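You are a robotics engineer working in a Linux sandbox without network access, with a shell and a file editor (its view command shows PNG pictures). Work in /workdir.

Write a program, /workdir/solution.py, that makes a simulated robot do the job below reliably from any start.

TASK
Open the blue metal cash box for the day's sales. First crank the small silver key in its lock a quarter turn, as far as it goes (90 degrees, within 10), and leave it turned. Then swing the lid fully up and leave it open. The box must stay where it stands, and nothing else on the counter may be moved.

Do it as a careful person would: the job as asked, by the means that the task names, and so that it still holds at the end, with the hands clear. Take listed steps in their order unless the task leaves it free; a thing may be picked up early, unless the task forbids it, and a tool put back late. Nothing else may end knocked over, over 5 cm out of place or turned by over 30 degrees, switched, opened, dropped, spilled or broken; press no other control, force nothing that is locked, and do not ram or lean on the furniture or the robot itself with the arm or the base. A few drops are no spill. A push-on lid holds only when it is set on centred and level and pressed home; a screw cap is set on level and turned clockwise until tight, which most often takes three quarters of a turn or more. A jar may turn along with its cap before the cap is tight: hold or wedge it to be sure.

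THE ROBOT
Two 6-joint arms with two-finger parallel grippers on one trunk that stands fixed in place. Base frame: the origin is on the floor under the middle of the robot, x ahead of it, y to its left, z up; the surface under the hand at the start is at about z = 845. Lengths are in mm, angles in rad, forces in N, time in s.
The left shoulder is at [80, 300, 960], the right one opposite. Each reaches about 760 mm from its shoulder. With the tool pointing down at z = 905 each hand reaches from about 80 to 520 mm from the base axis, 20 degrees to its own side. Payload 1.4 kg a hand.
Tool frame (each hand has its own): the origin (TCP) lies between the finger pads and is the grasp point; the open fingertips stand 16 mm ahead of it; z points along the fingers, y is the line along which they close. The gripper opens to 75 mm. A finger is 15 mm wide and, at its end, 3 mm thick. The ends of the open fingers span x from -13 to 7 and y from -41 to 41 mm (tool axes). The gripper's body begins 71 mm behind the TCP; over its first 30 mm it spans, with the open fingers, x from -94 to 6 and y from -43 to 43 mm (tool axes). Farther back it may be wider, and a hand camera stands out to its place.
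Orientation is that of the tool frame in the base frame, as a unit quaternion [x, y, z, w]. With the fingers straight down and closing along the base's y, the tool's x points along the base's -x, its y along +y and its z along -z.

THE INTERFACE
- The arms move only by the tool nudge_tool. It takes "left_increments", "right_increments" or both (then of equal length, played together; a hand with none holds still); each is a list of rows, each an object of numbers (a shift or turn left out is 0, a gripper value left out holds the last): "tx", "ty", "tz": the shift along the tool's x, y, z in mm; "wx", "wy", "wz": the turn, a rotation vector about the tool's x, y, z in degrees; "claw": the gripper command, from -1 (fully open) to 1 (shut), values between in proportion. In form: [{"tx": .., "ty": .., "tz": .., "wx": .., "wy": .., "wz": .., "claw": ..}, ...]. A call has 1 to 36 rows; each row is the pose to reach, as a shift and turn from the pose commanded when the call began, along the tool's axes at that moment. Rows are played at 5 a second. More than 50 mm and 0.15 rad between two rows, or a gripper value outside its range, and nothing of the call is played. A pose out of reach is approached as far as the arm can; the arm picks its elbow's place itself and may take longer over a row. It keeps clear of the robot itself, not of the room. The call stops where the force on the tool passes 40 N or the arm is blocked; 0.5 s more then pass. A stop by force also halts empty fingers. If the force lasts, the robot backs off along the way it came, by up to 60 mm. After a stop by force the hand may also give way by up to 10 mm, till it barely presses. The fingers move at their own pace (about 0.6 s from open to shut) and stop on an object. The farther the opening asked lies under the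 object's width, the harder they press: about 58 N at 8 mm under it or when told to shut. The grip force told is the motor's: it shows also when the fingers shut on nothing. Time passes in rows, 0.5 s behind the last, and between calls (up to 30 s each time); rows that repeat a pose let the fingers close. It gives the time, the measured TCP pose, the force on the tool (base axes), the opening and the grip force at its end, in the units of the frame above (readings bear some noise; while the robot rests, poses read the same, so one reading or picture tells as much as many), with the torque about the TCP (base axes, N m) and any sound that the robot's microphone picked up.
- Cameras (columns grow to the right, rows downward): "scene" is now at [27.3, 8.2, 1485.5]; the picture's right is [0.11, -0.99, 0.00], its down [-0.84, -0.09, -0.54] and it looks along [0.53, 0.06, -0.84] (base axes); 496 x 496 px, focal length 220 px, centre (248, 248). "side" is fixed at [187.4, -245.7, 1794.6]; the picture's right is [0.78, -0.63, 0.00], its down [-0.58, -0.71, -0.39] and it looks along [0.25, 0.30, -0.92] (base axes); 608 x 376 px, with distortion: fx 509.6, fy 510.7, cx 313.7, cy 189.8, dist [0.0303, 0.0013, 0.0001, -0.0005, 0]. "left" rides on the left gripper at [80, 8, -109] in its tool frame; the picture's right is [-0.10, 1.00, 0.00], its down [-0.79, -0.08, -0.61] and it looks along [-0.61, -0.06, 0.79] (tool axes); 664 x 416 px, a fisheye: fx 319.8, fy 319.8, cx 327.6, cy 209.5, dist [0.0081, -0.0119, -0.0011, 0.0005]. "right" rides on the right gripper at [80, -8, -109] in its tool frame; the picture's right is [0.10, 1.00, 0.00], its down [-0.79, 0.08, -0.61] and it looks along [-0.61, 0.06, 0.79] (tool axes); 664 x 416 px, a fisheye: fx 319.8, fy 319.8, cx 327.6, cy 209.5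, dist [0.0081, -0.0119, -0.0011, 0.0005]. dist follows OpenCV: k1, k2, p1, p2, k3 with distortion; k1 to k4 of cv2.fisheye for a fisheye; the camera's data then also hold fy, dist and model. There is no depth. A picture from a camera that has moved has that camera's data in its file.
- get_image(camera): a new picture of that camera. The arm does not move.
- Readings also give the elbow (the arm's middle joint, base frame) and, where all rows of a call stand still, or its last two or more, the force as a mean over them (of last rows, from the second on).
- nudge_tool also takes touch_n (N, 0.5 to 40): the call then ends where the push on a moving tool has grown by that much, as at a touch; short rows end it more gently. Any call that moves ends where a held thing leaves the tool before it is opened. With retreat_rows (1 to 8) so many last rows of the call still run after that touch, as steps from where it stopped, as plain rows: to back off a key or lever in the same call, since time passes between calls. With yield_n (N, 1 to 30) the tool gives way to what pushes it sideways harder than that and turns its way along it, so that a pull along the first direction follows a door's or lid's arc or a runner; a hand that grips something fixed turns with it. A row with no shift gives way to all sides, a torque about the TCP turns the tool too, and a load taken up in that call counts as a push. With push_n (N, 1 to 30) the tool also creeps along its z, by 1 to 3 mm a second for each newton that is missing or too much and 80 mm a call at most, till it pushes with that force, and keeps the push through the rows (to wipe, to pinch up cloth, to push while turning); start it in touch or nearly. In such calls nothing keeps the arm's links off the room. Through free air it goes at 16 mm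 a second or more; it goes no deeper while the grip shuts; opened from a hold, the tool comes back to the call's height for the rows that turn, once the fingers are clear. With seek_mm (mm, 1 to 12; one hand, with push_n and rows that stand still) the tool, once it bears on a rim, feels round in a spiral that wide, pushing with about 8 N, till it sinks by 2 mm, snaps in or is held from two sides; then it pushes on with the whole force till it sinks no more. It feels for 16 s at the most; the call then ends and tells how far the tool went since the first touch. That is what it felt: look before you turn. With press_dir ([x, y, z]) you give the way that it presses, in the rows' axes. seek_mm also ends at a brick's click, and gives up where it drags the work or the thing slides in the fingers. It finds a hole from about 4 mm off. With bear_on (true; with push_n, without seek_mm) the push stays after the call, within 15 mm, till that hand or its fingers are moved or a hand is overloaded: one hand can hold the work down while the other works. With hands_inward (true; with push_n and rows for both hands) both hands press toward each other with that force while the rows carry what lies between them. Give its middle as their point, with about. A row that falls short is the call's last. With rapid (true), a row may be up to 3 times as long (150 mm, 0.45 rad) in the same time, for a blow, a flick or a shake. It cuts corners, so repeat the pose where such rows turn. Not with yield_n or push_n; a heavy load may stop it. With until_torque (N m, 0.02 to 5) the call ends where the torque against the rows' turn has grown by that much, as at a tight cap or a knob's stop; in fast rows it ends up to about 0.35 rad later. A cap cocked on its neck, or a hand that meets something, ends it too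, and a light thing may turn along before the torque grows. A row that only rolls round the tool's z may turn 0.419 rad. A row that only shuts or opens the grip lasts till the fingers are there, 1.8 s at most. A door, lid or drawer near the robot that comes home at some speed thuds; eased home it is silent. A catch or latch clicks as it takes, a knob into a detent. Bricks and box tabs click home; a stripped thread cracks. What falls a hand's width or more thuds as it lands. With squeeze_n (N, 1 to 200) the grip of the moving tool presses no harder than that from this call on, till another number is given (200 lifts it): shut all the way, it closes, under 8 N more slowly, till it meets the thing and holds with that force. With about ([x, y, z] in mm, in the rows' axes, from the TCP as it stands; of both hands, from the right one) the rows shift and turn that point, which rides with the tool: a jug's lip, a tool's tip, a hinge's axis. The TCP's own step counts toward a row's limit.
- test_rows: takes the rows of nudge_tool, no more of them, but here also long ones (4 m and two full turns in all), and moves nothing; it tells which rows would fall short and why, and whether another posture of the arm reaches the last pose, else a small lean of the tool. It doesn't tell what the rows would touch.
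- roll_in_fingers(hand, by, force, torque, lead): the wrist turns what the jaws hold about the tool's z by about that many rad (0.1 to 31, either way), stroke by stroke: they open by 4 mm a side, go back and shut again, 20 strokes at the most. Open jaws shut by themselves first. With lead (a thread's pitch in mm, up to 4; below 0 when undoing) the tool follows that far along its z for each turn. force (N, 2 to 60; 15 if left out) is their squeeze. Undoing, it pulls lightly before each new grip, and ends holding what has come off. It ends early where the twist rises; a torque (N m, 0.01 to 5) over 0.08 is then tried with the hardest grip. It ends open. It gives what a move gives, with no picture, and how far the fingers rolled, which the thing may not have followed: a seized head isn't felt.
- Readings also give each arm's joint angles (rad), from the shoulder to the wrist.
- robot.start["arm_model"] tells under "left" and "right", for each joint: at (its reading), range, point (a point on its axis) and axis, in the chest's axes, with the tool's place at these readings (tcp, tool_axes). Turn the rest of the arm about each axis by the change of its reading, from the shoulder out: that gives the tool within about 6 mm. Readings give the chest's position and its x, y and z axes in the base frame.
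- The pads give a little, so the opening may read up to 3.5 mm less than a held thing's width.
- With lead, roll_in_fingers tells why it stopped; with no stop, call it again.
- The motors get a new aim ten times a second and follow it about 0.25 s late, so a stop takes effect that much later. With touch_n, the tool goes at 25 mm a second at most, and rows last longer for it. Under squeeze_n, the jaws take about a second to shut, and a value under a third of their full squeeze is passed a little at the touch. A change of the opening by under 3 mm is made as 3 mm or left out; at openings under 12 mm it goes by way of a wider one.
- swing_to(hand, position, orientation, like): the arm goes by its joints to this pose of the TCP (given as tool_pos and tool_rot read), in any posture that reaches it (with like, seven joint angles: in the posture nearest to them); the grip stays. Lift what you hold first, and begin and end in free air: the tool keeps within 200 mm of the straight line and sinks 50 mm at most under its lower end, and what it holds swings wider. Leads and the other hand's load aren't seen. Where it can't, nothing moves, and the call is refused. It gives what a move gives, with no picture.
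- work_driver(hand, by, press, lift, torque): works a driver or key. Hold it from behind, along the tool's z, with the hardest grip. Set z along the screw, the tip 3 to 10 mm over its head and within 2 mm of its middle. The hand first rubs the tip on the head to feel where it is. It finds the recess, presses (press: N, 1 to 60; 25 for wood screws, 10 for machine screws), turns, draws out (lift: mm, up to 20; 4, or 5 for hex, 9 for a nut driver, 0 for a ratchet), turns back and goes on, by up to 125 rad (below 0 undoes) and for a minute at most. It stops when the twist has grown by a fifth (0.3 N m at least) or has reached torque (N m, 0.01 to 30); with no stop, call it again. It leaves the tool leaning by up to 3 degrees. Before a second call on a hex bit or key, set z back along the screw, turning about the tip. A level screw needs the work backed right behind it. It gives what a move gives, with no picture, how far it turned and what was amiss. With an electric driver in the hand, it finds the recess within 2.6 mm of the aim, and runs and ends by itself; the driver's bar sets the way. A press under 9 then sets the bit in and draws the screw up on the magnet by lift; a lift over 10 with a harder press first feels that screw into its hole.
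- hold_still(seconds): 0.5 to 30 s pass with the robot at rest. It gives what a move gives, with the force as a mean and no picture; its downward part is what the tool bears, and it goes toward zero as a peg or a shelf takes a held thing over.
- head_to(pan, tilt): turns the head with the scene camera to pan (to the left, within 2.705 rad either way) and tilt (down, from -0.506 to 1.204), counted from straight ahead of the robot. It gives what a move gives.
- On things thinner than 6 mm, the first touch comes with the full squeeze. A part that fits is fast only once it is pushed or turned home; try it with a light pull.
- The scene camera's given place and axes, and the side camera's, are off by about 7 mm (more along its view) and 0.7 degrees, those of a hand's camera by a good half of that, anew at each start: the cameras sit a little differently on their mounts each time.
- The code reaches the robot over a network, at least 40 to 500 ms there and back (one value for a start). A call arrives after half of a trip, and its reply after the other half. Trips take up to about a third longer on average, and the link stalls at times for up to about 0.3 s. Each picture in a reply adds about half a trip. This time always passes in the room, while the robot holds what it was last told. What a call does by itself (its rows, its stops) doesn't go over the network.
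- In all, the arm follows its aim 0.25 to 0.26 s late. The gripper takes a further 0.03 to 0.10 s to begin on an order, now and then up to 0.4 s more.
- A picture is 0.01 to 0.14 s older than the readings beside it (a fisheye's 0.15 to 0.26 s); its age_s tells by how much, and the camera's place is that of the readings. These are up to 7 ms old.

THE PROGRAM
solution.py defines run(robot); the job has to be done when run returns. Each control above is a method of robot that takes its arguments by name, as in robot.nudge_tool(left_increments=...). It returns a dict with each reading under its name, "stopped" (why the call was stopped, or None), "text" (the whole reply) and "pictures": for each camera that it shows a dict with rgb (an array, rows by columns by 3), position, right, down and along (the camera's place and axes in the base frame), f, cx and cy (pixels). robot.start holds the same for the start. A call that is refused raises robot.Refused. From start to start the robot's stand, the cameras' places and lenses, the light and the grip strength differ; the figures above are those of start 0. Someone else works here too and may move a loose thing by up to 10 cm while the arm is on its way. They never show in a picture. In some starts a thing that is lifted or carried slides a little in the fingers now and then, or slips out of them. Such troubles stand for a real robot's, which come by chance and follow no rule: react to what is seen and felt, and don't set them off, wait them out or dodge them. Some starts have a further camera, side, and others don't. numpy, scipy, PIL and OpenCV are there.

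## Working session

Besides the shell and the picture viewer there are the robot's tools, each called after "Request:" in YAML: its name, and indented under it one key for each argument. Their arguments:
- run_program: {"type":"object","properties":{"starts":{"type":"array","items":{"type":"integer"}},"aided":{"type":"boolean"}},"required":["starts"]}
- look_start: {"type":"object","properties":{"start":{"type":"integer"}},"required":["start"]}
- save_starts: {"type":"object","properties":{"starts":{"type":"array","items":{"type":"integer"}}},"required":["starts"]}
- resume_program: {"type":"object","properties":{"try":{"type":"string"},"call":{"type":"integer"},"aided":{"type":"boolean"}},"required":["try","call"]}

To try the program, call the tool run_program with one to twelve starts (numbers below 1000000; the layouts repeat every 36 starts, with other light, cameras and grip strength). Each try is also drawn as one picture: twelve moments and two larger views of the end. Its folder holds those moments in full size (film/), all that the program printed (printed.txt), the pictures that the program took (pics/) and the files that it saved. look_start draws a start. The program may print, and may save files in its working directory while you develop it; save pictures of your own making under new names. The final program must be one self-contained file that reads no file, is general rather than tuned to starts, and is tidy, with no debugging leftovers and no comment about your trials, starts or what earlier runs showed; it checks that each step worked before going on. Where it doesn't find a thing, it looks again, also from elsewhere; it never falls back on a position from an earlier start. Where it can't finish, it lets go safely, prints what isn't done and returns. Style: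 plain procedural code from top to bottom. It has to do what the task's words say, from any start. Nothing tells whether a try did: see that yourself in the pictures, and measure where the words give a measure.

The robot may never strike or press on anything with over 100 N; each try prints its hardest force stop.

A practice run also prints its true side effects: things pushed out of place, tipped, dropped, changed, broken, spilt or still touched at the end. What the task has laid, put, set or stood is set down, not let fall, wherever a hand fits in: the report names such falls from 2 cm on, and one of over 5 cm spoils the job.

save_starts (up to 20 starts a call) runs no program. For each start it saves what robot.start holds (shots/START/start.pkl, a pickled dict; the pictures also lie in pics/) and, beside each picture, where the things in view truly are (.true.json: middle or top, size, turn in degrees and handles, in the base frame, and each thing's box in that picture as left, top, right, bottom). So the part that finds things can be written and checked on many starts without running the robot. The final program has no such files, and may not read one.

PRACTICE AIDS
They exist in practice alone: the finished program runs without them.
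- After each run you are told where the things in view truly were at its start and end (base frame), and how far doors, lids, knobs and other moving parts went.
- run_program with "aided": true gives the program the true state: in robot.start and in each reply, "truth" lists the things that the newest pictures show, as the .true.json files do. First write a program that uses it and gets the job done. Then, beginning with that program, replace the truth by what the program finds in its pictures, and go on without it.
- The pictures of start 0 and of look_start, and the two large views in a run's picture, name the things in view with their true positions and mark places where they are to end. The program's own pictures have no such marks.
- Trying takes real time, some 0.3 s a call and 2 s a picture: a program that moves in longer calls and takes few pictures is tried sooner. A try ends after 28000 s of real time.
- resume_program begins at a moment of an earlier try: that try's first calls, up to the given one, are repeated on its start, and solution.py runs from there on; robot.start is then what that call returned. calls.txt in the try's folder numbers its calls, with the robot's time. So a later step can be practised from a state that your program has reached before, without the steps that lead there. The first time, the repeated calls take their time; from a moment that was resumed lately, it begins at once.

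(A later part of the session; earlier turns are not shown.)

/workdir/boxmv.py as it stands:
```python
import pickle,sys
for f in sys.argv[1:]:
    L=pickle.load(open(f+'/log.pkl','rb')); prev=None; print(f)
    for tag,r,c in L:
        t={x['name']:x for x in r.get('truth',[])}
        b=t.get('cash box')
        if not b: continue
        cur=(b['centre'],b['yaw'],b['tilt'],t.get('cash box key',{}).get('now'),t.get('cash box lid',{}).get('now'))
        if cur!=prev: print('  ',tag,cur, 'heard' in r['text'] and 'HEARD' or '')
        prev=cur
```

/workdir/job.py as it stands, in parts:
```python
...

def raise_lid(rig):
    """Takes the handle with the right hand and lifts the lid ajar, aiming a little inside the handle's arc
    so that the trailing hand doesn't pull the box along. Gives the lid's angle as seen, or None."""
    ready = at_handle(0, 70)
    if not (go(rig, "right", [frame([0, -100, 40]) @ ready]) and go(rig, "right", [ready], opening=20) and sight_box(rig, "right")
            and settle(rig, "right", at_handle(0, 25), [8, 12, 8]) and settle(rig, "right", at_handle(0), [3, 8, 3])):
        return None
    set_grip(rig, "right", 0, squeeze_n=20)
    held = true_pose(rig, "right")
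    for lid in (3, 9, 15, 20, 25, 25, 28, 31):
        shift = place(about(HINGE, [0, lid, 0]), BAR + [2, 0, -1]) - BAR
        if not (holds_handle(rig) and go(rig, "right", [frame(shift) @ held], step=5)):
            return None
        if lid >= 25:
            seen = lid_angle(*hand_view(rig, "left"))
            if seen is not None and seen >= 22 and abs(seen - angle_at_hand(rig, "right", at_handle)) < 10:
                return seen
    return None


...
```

Request:
run_program:
  starts: [0,2]
  aided: true

```text
start 0: the program ran to its end; ended at 194 s after 131 calls; force stops 0; side effects: none; picture: runs/013_start0/film.png
truly, at the start (base frame, mm): cash box key middle [381.0, -50.0, 885.0], turned to -0.0 degrees (shut 0.0, open 90.0); cash box lid middle [468.0, -50.0, 920.0], turned to -0.0 degrees (shut 0.0, open 100.0); soy sauce bottle middle [630.0, -365.0, 942.0], turned -160.0 degrees; fish sauce bottle middle [640.0, -280.0, 930.0], turned -50.0 degrees; coin middle [625.0, 390.0, 846.0], turned -90.0 degrees; credit slip middle [650.0, 272.0, 846.0], its own corners [[585.0, 236.0, 845.0], [712.0, 232.0, 845.0], [715.0, 308.0, 845.0], [588.0, 312.0, 845.0]], 100% lying open; cash box middle [468.0, -50.0, 873.0], turned -90.0 degrees; kitchen scale tare button middle [619.0, -155.0, 864.0], slid to -0.0 (shut 0.0, open 2.0); fish sauce cap middle [640.0, -280.0, 1011.0], turned -50.0 degrees; soy sauce cap middle [630.0, -365.0, 1033.0], turned -160.0 degrees; empty refill bottle middle [650.0, 175.0, 942.0], turned -90.0 degrees; coin middle [680.0, 350.0, 846.0], turned -40.0 degrees; soy sauce bottle middle [645.0, -450.0, 942.0], turned 70.0 degrees; top counter drawer middle [589.0, 488.0, 731.0], slid to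 0.0 (shut 0.0, open 475.0); refill bottle cap middle [650.0, 175.0, 1033.0], turned -90.0 degrees; soy sauce cap middle [645.0, -450.0, 1033.0], turned 70.0 degrees
truly, at the end (base frame, mm): cash box key middle [390.0, -57.0, 880.0], turned to 90.0 degrees (shut 0.0, open 90.0); cash box lid middle [596.0, -48.0, 976.0], turned to 100.0 degrees (shut 0.0, open 100.0); soy sauce cap middle [630.0, -365.0, 1033.0], turned -160.0 degrees; fish sauce cap middle [640.0, -280.0, 1011.0], turned -50.0 degrees; soy sauce bottle middle [630.0, -365.0, 942.0], turned -160.0 degrees; fish sauce bottle middle [640.0, -280.0, 930.0], turned -50.0 degrees; coin middle [625.0, 390.0, 846.0], turned -90.0 degrees; refill bottle cap middle [650.0, 175.0, 1033.0], turned -90.0 degrees; empty refill bottle middle [650.0, 175.0, 942.0], turned -90.0 degrees; soy sauce cap middle [645.0, -450.0, 1033.0], turned 70.0 degrees; cash box middle [477.0, -50.0, 873.0], turned -89.0 degrees; credit slip middle [650.0, 272.0, 846.0], its own corners [[585.0, 236.0, 845.0], [712.0, 232.0, 845.0], [715.0, 308.0, 845.0], [588.0, 312.0, 845.0]], 100% lying open; soy sauce bottle middle [645.0, -450.0, 942.0], turned 70.0 degrees; kitchen scale tare button middle [619.0, -155.0, 864.0], slid to -0.0 (shut 0.0, open 2.0); coin middle [680.0, 350.0, 846.0], turned -40.0 degrees; soy sauce cap middle [635.0, -530.0, 1033.0], turned 25.0 degrees
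truly, parts that move: cash box key turns from 0 (shut) to 90 (open) degrees: -0 at the start, -0 to 90 on the way, 90 at the end; cash box lid turns from 0 (shut) to 100 (open) degrees: -0 at the start, -0 to 100 on the way, 100 at the end; kitchen scale tare button slides from 0 (shut) to 2 (open) mm: -0 at the start, -0 to -0 on the way, -0 at the end; top counter drawer slides from 0 (shut) to 475 (open) mm: 0 at the start, 0 to 0 on the way, 0 at the end
Done: the key is turned and the lid is open.

start 2: the program ran to its end; ended at 235 s after 147 calls; force stops 0; side effects: none; picture: runs/013_start2/film.png
truly, at the start (base frame, mm): cash box key middle [431.0, 0.0, 885.0], turned to -0.0 degrees (shut 0.0, open 90.0); cash box lid middle [518.0, 0.0, 920.0], turned to -0.0 degrees (shut 0.0, open 100.0); soy sauce bottle middle [680.0, -315.0, 942.0], turned -160.0 degrees; credit slip middle [700.0, 322.0, 846.0], its own corners [[635.0, 286.0, 845.0], [762.0, 282.0, 845.0], [765.0, 358.0, 845.0], [638.0, 362.0, 845.0]], 100% lying open; fish sauce bottle middle [690.0, -230.0, 930.0], turned -50.0 degrees; coin middle [675.0, 440.0, 846.0], turned -90.0 degrees; empty refill bottle middle [700.0, 225.0, 942.0], turned -90.0 degrees; soy sauce bottle middle [695.0, -400.0, 942.0], turned 70.0 degrees; soy sauce cap middle [680.0, -315.0, 1033.0], turned -160.0 degrees; cash box middle [518.0, 0.0, 873.0], turned -90.0 degrees; fish sauce cap middle [690.0, -230.0, 1011.0], turned -50.0 degrees; kitchen scale tare button middle [669.0, -105.0, 864.0], slid to -0.0 (shut 0.0, open 2.0); soy sauce bottle middle [685.0, -480.0, 942.0], turned 25.0 degrees; refill bottle cap middle [700.0, 225.0, 1033.0], turned -90.0 degrees; coin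 middle [730.0, 400.0, 846.0], turned -40.0 degrees; soy sauce cap middle [695.0, -400.0, 1033.0], turned 70.0 degrees
truly, at the end (base frame, mm): cash box key middle [441.0, -4.0, 880.0], turned to 90.0 degrees (shut 0.0, open 90.0); cash box lid middle [647.0, 4.0, 976.0], turned to 100.0 degrees (shut 0.0, open 100.0); soy sauce cap middle [680.0, -315.0, 1033.0], turned -160.0 degrees; soy sauce bottle middle [680.0, -315.0, 942.0], turned -160.0 degrees; fish sauce cap middle [690.0, -230.0, 1011.0], turned -50.0 degrees; refill bottle cap middle [700.0, 225.0, 1033.0], turned -90.0 degrees; fish sauce bottle middle [690.0, -230.0, 930.0], turned -50.0 degrees; empty refill bottle middle [700.0, 225.0, 942.0], turned -90.0 degrees; soy sauce bottle middle [695.0, -400.0, 942.0], turned 70.0 degrees; credit slip middle [700.0, 322.0, 846.0], its own corners [[635.0, 286.0, 845.0], [762.0, 282.0, 845.0], [765.0, 358.0, 845.0], [638.0, 362.0, 845.0]], 100% lying open; soy sauce cap middle [685.0, -480.0, 1033.0], turned 25.0 degrees; coin middle [675.0, 440.0, 846.0], turned -90.0 degrees; cash box middle [528.0, 2.0, 873.0], turned -89.0 degrees; soy sauce bottle middle [685.0, -480.0, 942.0], turned 25.0 degrees; kitchen scale tare button middle [669.0, -105.0, 864.0], slid to -0.0 (shut 0.0, open 2.0); coin middle [730.0, 400.0, 846.0], turned -40.0 degrees
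truly, parts that move: cash box key turns from 0 (shut) to 90 (open) degrees: -0 at the start, -0 to 90 on the way, 90 at the end; cash box lid turns from 0 (shut) to 100 (open) degrees: -0 at the start, -0 to 100 on the way, 100 at the end; kitchen scale tare button slides from 0 (shut) to 2 (open) mm: -0 at the start, -0 to -0 on the way, -0 at the end; left counter cupboard door turns from 0 (shut) to 108 (open) degrees: 0 at the start, 0 to 0 on the way, 0 at the end
Done: the key is turned and the lid is open.
```

```bash
cd /workdir && python boxmv.py runs/013_start0 runs/013_start2 | cut -c1-80 | awk 'NR==1 || /runs/ || $0 ~ /90.0, [-0-9.]+\)/' | sed 's/873.0//; s/\.0,/,/g' ; grep -E "raise|pass_lid|take|carry|swing|^lid|open" runs/013_start2/log.txt | cut -c1-230 | sed 's/ q \[[^]]*\]//; s/  */ /g; s/raise_lid/raise/; s/<pass_lid_over//' | grep -v settle | cut -c1-170
```

```text
runs/013_start0
   33:move ([467, -50, ], -90, 0, 90, -0.0) 
   57:move ([468, -50, ], -90, 0, 90, -0.0) 
   59:move ([468, -50, ], -90, 0, 90, 1.0) 
   60:move ([469, -50, ], -90, 0, 90, 10.5) 
   61:move ([469, -50, ], -90, 0, 90, 5.6) 
   62:move ([469, -50, ], -90, 0, 90, -0.0) HEARD
   81:move ([470, -50, ], -90, 0, 90, -0.0) 
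   83:move ([470, -50, ], -90, 0, 90, 2.5) 
   84:move ([471, -50, ], -89, 0, 90, 10.4) 
   85:move ([471, -50, ], -89, 0, 90, 19.7) 
   86:move ([471, -50, ], -89, 0, 90, 24.1) 
   88:move ([471, -50, ], -89, 0, 90, 24.2) 
   90:move ([471, -50, ], -89, 0, 90, 24.3) 
   91:move ([474, -50, ], -90, 0, 90, 3.6) 
   92:move ([474, -50, ], -90, 0, 90, -0.0) HEARD
   113:move ([475, -50, ], -89, 0, 90, 0.9) 
   114:move ([476, -50, ], -89, 0, 90, 8.9) 
   115:move ([477, -50, ], -89, 0, 90, 19.5) 
   116:move ([477, -50, ], -89, 0, 90, 24.5) 
   118:move ([477, -50, ], -89, 0, 90, 24.6) 
   120:move ([477, -50, ], -89, 0, 90, 23.0) 
   121:move ([477, -51, ], -89, 0, 90, 21.8) 
   122:move ([477, -51, ], -89, 0, 90, 21.5) 
   124:move ([477, -50, ], -89, 0, 90, 58.1) 
   125:move ([477, -50, ], -89, 0, 90, 88.6) 
   126:move ([477, -50, ], -89, 0, 90, 100.0) 
runs/013_start2
   39:move ([518, 0, ], -90, 0, 90, -0.0) 
   63:move ([518, 0, ], -90, 0, 90, 0.7) 
   64:move ([522, 1, ], -90, 0, 90, 9.9) 
   65:move ([522, 1, ], -90, 0, 90, 5.0) 
   66:move ([522, 1, ], -90, 0, 90, -0.0) HEARD
   94:move ([521, 1, ], -90, 0, 90, 0.1) 
   95:move ([521, 1, ], -90, 0, 90, 3.1) 
   96:move ([521, 1, ], -90, 0, 90, 12.0) 
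   97:move ([521, 1, ], -90, 0, 90, 19.4) 
   98:move ([521, 1, ], -90, 0, 90, 26.7) 
   100:move ([521, 1, ], -90, 0, 90, 26.8) 
   101:move ([521, 1, ], -90, 0, 90, 26.9) 
   103:move ([527, 3, ], -90, 0, 90, 1.6) 
   104:move ([527, 3, ], -90, 0, 90, -0.0) HEARD
   129:move ([527, 3, ], -90, 0, 90, 3.1) 
   130:move ([528, 2, ], -90, 0, 90, 12.3) 
   131:move ([528, 2, ], -90, 0, 90, 21.3) 
   132:move ([528, 2, ], -90, 0, 90, 24.9) 
   134:move ([528, 2, ], -90, 0, 90, 25.0) 
   135:move ([528, 2, ], -90, 0, 90, 25.1) 
   136:move ([528, 2, ], -90, 0, 90, 24.3) 
   137:move ([528, 2, ], -90, 0, 90, 23.5) 
   138:move ([528, 2, ], -90, 0, 90, 23.2) 
   140:move ([528, 2, ], -90, 0, 90, 58.3) 
   141:move ([528, 2, ], -89, 0, 90, 92.7) 
   142:move ([528, 2, ], -89, 0, 90, 100.0) 
#50 61.5 open_lid l true [-56.8 190.8 155.7] miss [-1.5 -0.4 2.9] [ 0. -0.6 -0.2] F [-2.3 -0.1 3.4] o 66.0 0.1 key=90.0 lid=-0.0 box=[518.0, 0.0, -90.0] 
#54 68.4 raise r true [ -67.8 -122.8 198. ] miss [1.3 3.4 0.5] [ 0.4 -0.2 0.2] F [2.7 1. 0.4] o 75.0 0.0 key=90.0 lid=-0.0 box=[518.0, 0.0, -90.0] 
#55 70.2 raise r true [-68.8 -20. 162.5] miss [ 2.2 0.6 -4. ] [-0. 0.4 -0.6] F [-2.7 -2.8 -1. ] o 19.8 0.1 key=90.0 lid=-0.0 box=[518.0, 0.0, -90.0] 
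#61 78.1 set_grip<raise r true [-22.2 5.1 106.3] miss [-1.9 -1.5 -1.3] [-0.1 0.4 -0.3] F [-1.9 -2. -0.1] o 6.0 21.8 key=90.0 lid=-0.0 box=[518.0, 0.0, -90.0] 
#62 79.4 raise r true [-21.8 4.9 106.6] miss [4.4 0.1 3.9] [ 0.5 -0.9 -0.1] F [-7. -3.8 -2. ] o 6.0 21.7 key=90.0 lid=-0.0 box=[518.0, 0.0, -90.0] 
#63 81.2 raise r true [-20.6 4.6 108.4] miss [ 9.4 0.4 12.1] [ 0.5 -2.7 -0.2] F [-7.7 -4.4 -2.1] o 6.0 22.1 key=90.0 lid=0.7 box=[518.0, 0.0, -90.0] 
#64 83.3 raise r true [ -7.4 5.1 124. ] miss [ 3.3 -0. 5.8] [ 0.3 -1.6 0. ] F [-4.4 -1.5 -1.8] o 6.0 21.7 key=90.0 lid=9.9 box=[522.0, 1.0, -90.0] 
#65 84.7 set_grip<raise r true [ -5.2 4.7 125.6] miss [-2.1 0.4 -1.6] [-0.1 0.6 0. ] F [-7.1 -4. -3.2] o 30.0 1.4 key=90.0 lid=5.0 box=[522.0, 1.0, -90.0] 
#66 86.5 raise r true [-11.4 -4.3 153.4] miss [-8.9 -2.6 -5.5] [-1. 2.7 0.4] F [-1.4 -0.8 -0.9] o 30.0 0.1 key=90.0 lid=-0.0 box=[522.0, 1.0, -90.0] heard: thud
#67 89.2 set_grip<raise r true [ -7.6 -7.1 156.2] miss [-3.8 2.9 -2.8] [0.2 0.6 0.3] F [ 0.5 0.7 -1.7] o 0.0 0.1 key=90.0 lid=-0.0 box=[522.0, 1.0, -90.0] 
#68 90.6 set_grip<back_off r true [ -7.5 -7.1 156.3] miss [-0.1 0. -0.1] [ 0. -0. -0.] F [ 0.7 1.1 -0.5] o 20.1 0.0 key=90.0 lid=-0.0 box=[522.0, 1.0, -90.0] 
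#69 92.5 back_off<open_lid r true [-36.1 -17.7 196.7] miss [-3.8 -0.7 -4. ] [-0.8 1.1 -0.3] F [4.7 2.5 1.2] o 20.1 0.1 key=90.0 lid=-0.0 box=[522.0, 1.0, -90.0] 
#70 97.8 pass_lid_over<open_lid r true [-146.9 -297.4 164.5] miss [ 5.9 1.2 -5.4] [ 0.6 0.6 -0.4] F [-2.4 -0.4 -1.8] o 20.1 0.0 key=90.0 lid=-0.0 box=[522.0, 1.0, -90.0] 
#71 99.1 open_lid l true [-56. 188.4 160.4] miss [-2.2 1.9 -1.8] [-0.2 0.7 -0.1] F [2.9 0.4 0.1] o 66.0 0.1 key=90.0 lid=-0.0 box=[522.0, 1.0, -90.0] 
#72 104.1 open_lid l true [-133.5 305.8 143.2] miss [ 3.5 -2.3 -1.2] [-0.3 -0.3 0.7] F [-4.4 0.7 -0.9] o 66.0 0.2 key=90.0 lid=-0.0 box=[522.0, 1.0, -90.0] 
#74 109.5 open_lid l true [-53.6 190.1 178.2] miss [-4.6 0.2 0.4] [ 0.4 -0.5 -0.9] F [-0.8 -1.3 1.4] o 66.0 0.0 key=90.0 lid=-0.0 box=[522.0, 1.0, -90.0] 
#78 117.0 raise r true [ -61.8 -121.5 193.5] miss [-4.7 2.2 5. ] [ 0.2 -1.1 1.5] F [2.5 1.4 1.4] o 20.1 0.0 key=90.0 lid=-0.0 box=[522.0, 1.0, -90.0] 
#79 118.8 raise r true [-71.4 -21.6 162.8] miss [ 4.9 2.2 -4.3] [-0.2 0. -0.9] F [-2.7 -3.9 -1.9] o 20.1 0.0 key=90.0 lid=-0.0 box=[522.0, 1.0, -90.0] 
#93 132.9 set_grip<raise r true [-24.2 -0.7 108. ] miss [ 1. -0.2 0.7] [ 0. -0.1 0.2] F [4.6 2.9 0.2] o 5.7 22.8 key=90.0 lid=-0.0 box=[522.0, 1.0, -90.0] 
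#94 134.5 raise r true [-24.6 -1.6 108.5] miss [5.1 0.8 3.7] [ 0.3 -0.8 -0.1] F [-3.9 -4. -4.6] o 5.7 22.4 key=90.0 lid=0.1 box=[521.0, 1.0, -90.0] 
#95 136.3 raise r true [-21. -2.7 114.6] miss [7.7 2. 7.6] [ 0.6 -2.3 0.1] F [-4.8 -4.1 -4.2] o 5.7 22.1 key=90.0 lid=3.1 box=[521.0, 1.0, -90.0] 
#96 138.2 raise r true [-11. -2.9 129.1] miss [4.9 2.2 2.4] [ 0.3 -1.2 0.2] F [-5.8 -3.9 -5.2] o 5.7 22.1 key=90.0 lid=12.0 box=[521.0, 1.0, -90.0] 
#97 140.0 raise r true [ -1.7 -2.7 139.8] miss [ 2.3 2. -1.2] [ 0.4 -0.2 0.3] F [-7. -5.2 -4.8] o 5.7 22.5 key=90.0 lid=19.4 box=[521.0, 1.0, -90.0] 
#98 141.6 raise r true [ 9. -1.8 149. ] miss [-1. 1.1 -3.9] [0.4 0.3 0.2] F [-8.3 -5.2 -4. ] o 5.7 22.2 key=90.0 lid=26.7 box=[521.0, 1.0, -90.0] 
lid 26.0
#100 144.4 take_lid l true [ -6.4 110.6 117.5] miss [ 2. -2. 2.] [-0.2 -0.3 -0.1] F [-3.7 1.8 1.6] o 66.0 0.1 key=90.0 lid=26.8 box=[521.0, 1.0, -90.0] 
#101 145.5 set_grip<back_off<take_lid l true [ -6.3 110.6 117.5] miss [-0.1 0. 0. ] [ 0. -0. 0.] F [-3.8 1.7 0.9] o 66.0 0.1 key=90.0 lid=26.9 box=[521.0, 1.0, -90.0] 
#102 147.9 back_off<take_lid l true [-40.7 164.3 128.7] miss [-4.2 3.7 -0.3] [ 0.3 0. -0.1] F [ 3. -1. -2.4] o 66.0 0.1 key=90.0 lid=26.9 box=[521.0, 1.0, -90.0] 
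#103 151.2 pass_lid_over r true [-16.2 0.5 110.9] miss [-6.9 -1.7 -4.2] [-0.1 1.1 -0.5] F [-0.4 1.5 1. ] o 5.7 22.4 key=90.0 lid=1.6 box=[527.0, 3.0, -90.0] 
#104 152.5 set_grip<back_off r true [-13.6 2.8 113.1] miss [-2.6 -2.3 -2.2] [-0.7 0.9 -0.1] F [-0.1 0.2 -0.7] o 19.8 1.0 key=90.0 lid=-0.0 box=[527.0, 3.0, -90.0] heard: 
#105 154.5 back_off<open_lid r true [-35.7 -3.1 154.4] miss [-8.8 -6. -3.8] [-1.7 2.2 -0.7] F [3.8 2.8 0. ] o 19.8 0.1 key=90.0 lid=-0.0 box=[527.0, 3.0, -90.0] 
#106 159.6 pass_lid_over<open_lid r true [-149.3 -298.9 162.1] miss [ 5.4 1.7 -3.8] [ 0.3 0.3 -0.3] F [-4.2 1. -1.7] o 19.8 0.0 key=90.0 lid=-0.0 box=[527.0, 3.0, -90.0] 
#107 160.9 open_lid l true [-60.6 190.1 170.6] miss [2.4 0.2 8. ] [-0.3 -0.7 0.2] F [ 1.2 -1.6 -2.1] o 66.0 0.0 key=90.0 lid=-0.0 box=[527.0, 3.0, -90.0] 
#108 165.9 open_lid l true [-134.1 303.7 151. ] miss [ 0.6 -0.6 -9.3] [-0. 1.3 0.8] F [-4.7 0.2 -2.6] o 66.0 0.0 key=90.0 lid=-0.0 box=[527.0, 3.0, -90.0] 
#110 171.3 open_lid l true [-54.8 191.9 198.9] miss [-3.4 -1.6 -0.3] [ 0.4 -0.4 -0.9] F [-1.5 -1.8 1. ] o 66.0 0.0 key=90.0 lid=-0.0 box=[527.0, 3.0, -90.0] 
#114 178.9 raise r true [ -63.2 -122.2 196.1] miss [-3.3 2.8 2.4] [-0.3 -0.6 1.3] F [2.8 2.1 1.7] o 19.8 0.0 key=90.0 lid=-0.0 box=[527.0, 3.0, -90.0] 
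#115 180.7 raise r true [-70.8 -20. 160.6] miss [ 4.2 0.6 -2.1] [ 0.2 0.1 -0.7] F [-5. -5.8 -1.1] o 19.8 0.0 key=90.0 lid=-0.0 box=[527.0, 3.0, -90.0] 
#127 193.0 set_grip<raise r true [-23. -1.4 106.8] miss [-0.2 0.5 -0.9] [-0.2 0.1 -0.1] F [ 1.4 1.4 -0.6] o 6.0 22.2 key=90.0 lid=-0.0 box=[527.0, 3.0, -90.0] 
#128 194.3 raise r true [-23. -1.6 107.2] miss [4.7 0.2 3.8] [-0.1 -1.1 -0.3] F [-3.4 -3.4 -2.9] o 6.0 22.0 key=90.0 lid=0.0 box=[527.0, 3.0, -90.0] 
#129 196.1 raise r true [-19.7 -1.9 113.1] miss [7.6 0.4 7.9] [ 0.2 -2.4 -0. ] F [-5.1 -1.7 -3.8] o 6.0 22.1 key=90.0 lid=3.1 box=[527.0, 3.0, -90.0] 
#130 198.1 raise r true [ -9.1 -1.9 128.2] miss [4.2 0.5 2.1] [ 0.2 -1.1 -0.2] F [-5.4 -2.9 -4.3] o 6.0 22.2 key=90.0 lid=12.3 box=[528.0, 2.0, -90.0] 
#131 199.6 raise r true [ 3.2 -1.8 140.7] miss [-1.3 0.4 -3.3] [-0.2 0.3 -0.3] F [-7.2 -4.4 -4. ] o 5.7 21.8 key=90.0 lid=21.3 box=[528.0, 2.0, -90.0] 
#132 201.0 raise r true [ 8.4 -1.7 145.6] miss [ 0.8 0.2 -1.7] [0.4 0.6 0. ] F [-6.7 -3.5 -3.3] o 5.7 22.3 key=90.0 lid=24.9 box=[528.0, 2.0, -90.0] 
lid 24.0
#134 203.8 take_lid l true [ -8.4 108.7 115.7] miss [ 1.6 -0. 0.4] [-0.2 -0.1 0.2] F [-3.8 1.5 1.3] o 66.0 0.0 key=90.0 lid=25.0 box=[528.0, 2.0, -90.0] 
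#135 205.4 take_lid l true [ 1.3 106.3 124.8] miss [-0.6 2.4 1.4] [0.1 0.2 0.1] F [-2. 0. -0.3] o 66.0 0.1 key=90.0 lid=25.1 box=[528.0, 2.0, -90.0] 
#136 206.7 set_grip<back_off r true [ 11.6 -2. 150. ] miss [-2.9 0.4 -4.2] [-0.2 0.6 -0.2] F [-5.3 -2.3 -2.8] o 20.1 0.9 key=90.0 lid=24.3 box=[528.0, 2.0, -90.0] 
#137 208.7 back_off<open_lid r true [ -6. -13.3 196.4] miss [-13. 0.1 -8.6] [-0.9 3.3 0.6] F [2.7 2.4 0.7] o 19.8 0.1 key=90.0 lid=23.5 box=[528.0, 2.0, -90.0] 
#138 213.8 pass_lid_over<open_lid r true [-156.7 -296.4 163.5] miss [ 4. 0. -4.9] [ 0.5 0.5 -0.3] F [-2.2 0.6 -1.5] o 19.8 0.0 key=90.0 lid=23.2 box=[528.0, 2.0, -90.0] 
lid 24.0
#140 216.7 carry_lid l true [ 50.8 108.1 162. ] miss [0.8 0.5 0.6] [-0.1 -0.1 -0.2] F [-4.1 0. -1.4] o 42.0 0.4 key=90.0 lid=58.3 box=[528.0, 2.0, -90.0] 
#141 219.6 carry_lid l true [108.4 106.3 167.4] miss [3.3 2.3 1.6] [ 0.1 -0.4 0.2] F [-4.7 0.2 -2.1] o 42.0 0.0 key=90.0 lid=92.7 box=[528.0, 2.0, -89.0] 
#142 222.0 carry_lid l true [129.2 110. 177.9] miss [ -3.1 -1.3 -11.9] [ 0.4 1.4 -0.1] F [-6.5 1.4 -0.7] o 52.2 0.0 key=90.0 lid=100.0 box=[528.0, 2.0, -89.0] 
#143 223.7 set_grip<back_off<swing_lid l true [128.8 109.5 178.2] miss [ 0.4 0.5 -0.3] [-0.1 0. 0.1] F [ 0.7 -0.4 0.6] o 72.0 0.0 key=90.0 lid=100.0 box=[528.0, 2.0, -89.
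#144 226.5 back_off<swing_lid<open_lid l true [ 84.4 184.6 178.6] miss [-5.4 -1. 11.6] [ 0.2 -1.7 -0.2] F [ 5.1 0.5 -0.2] o 72.0 0.1 key=90.0 lid=100.0 box=[528.0, 2.0, -
lid 100.0
#146 229.9 open_lid l true [-59.3 192.8 200.2] miss [ 1.1 -2.5 -1.6] [ 0.1 0.8 -0.2] F [3.6 0.6 1.5] o 72.0 0.0 key=90.0 lid=100.0 box=[528.0, 2.0, -89.0] 
#147 234.8 open_lid l true [-138.4 301.7 144.8] miss [ 1.3 0.4 -3. ] [-0.6 1.1 0.5] F [-3.9 -0.6 -1.4] o 72.0 0.1 key=90.0 lid=100.0 box=[528.0, 2.0, -89.0] 
```

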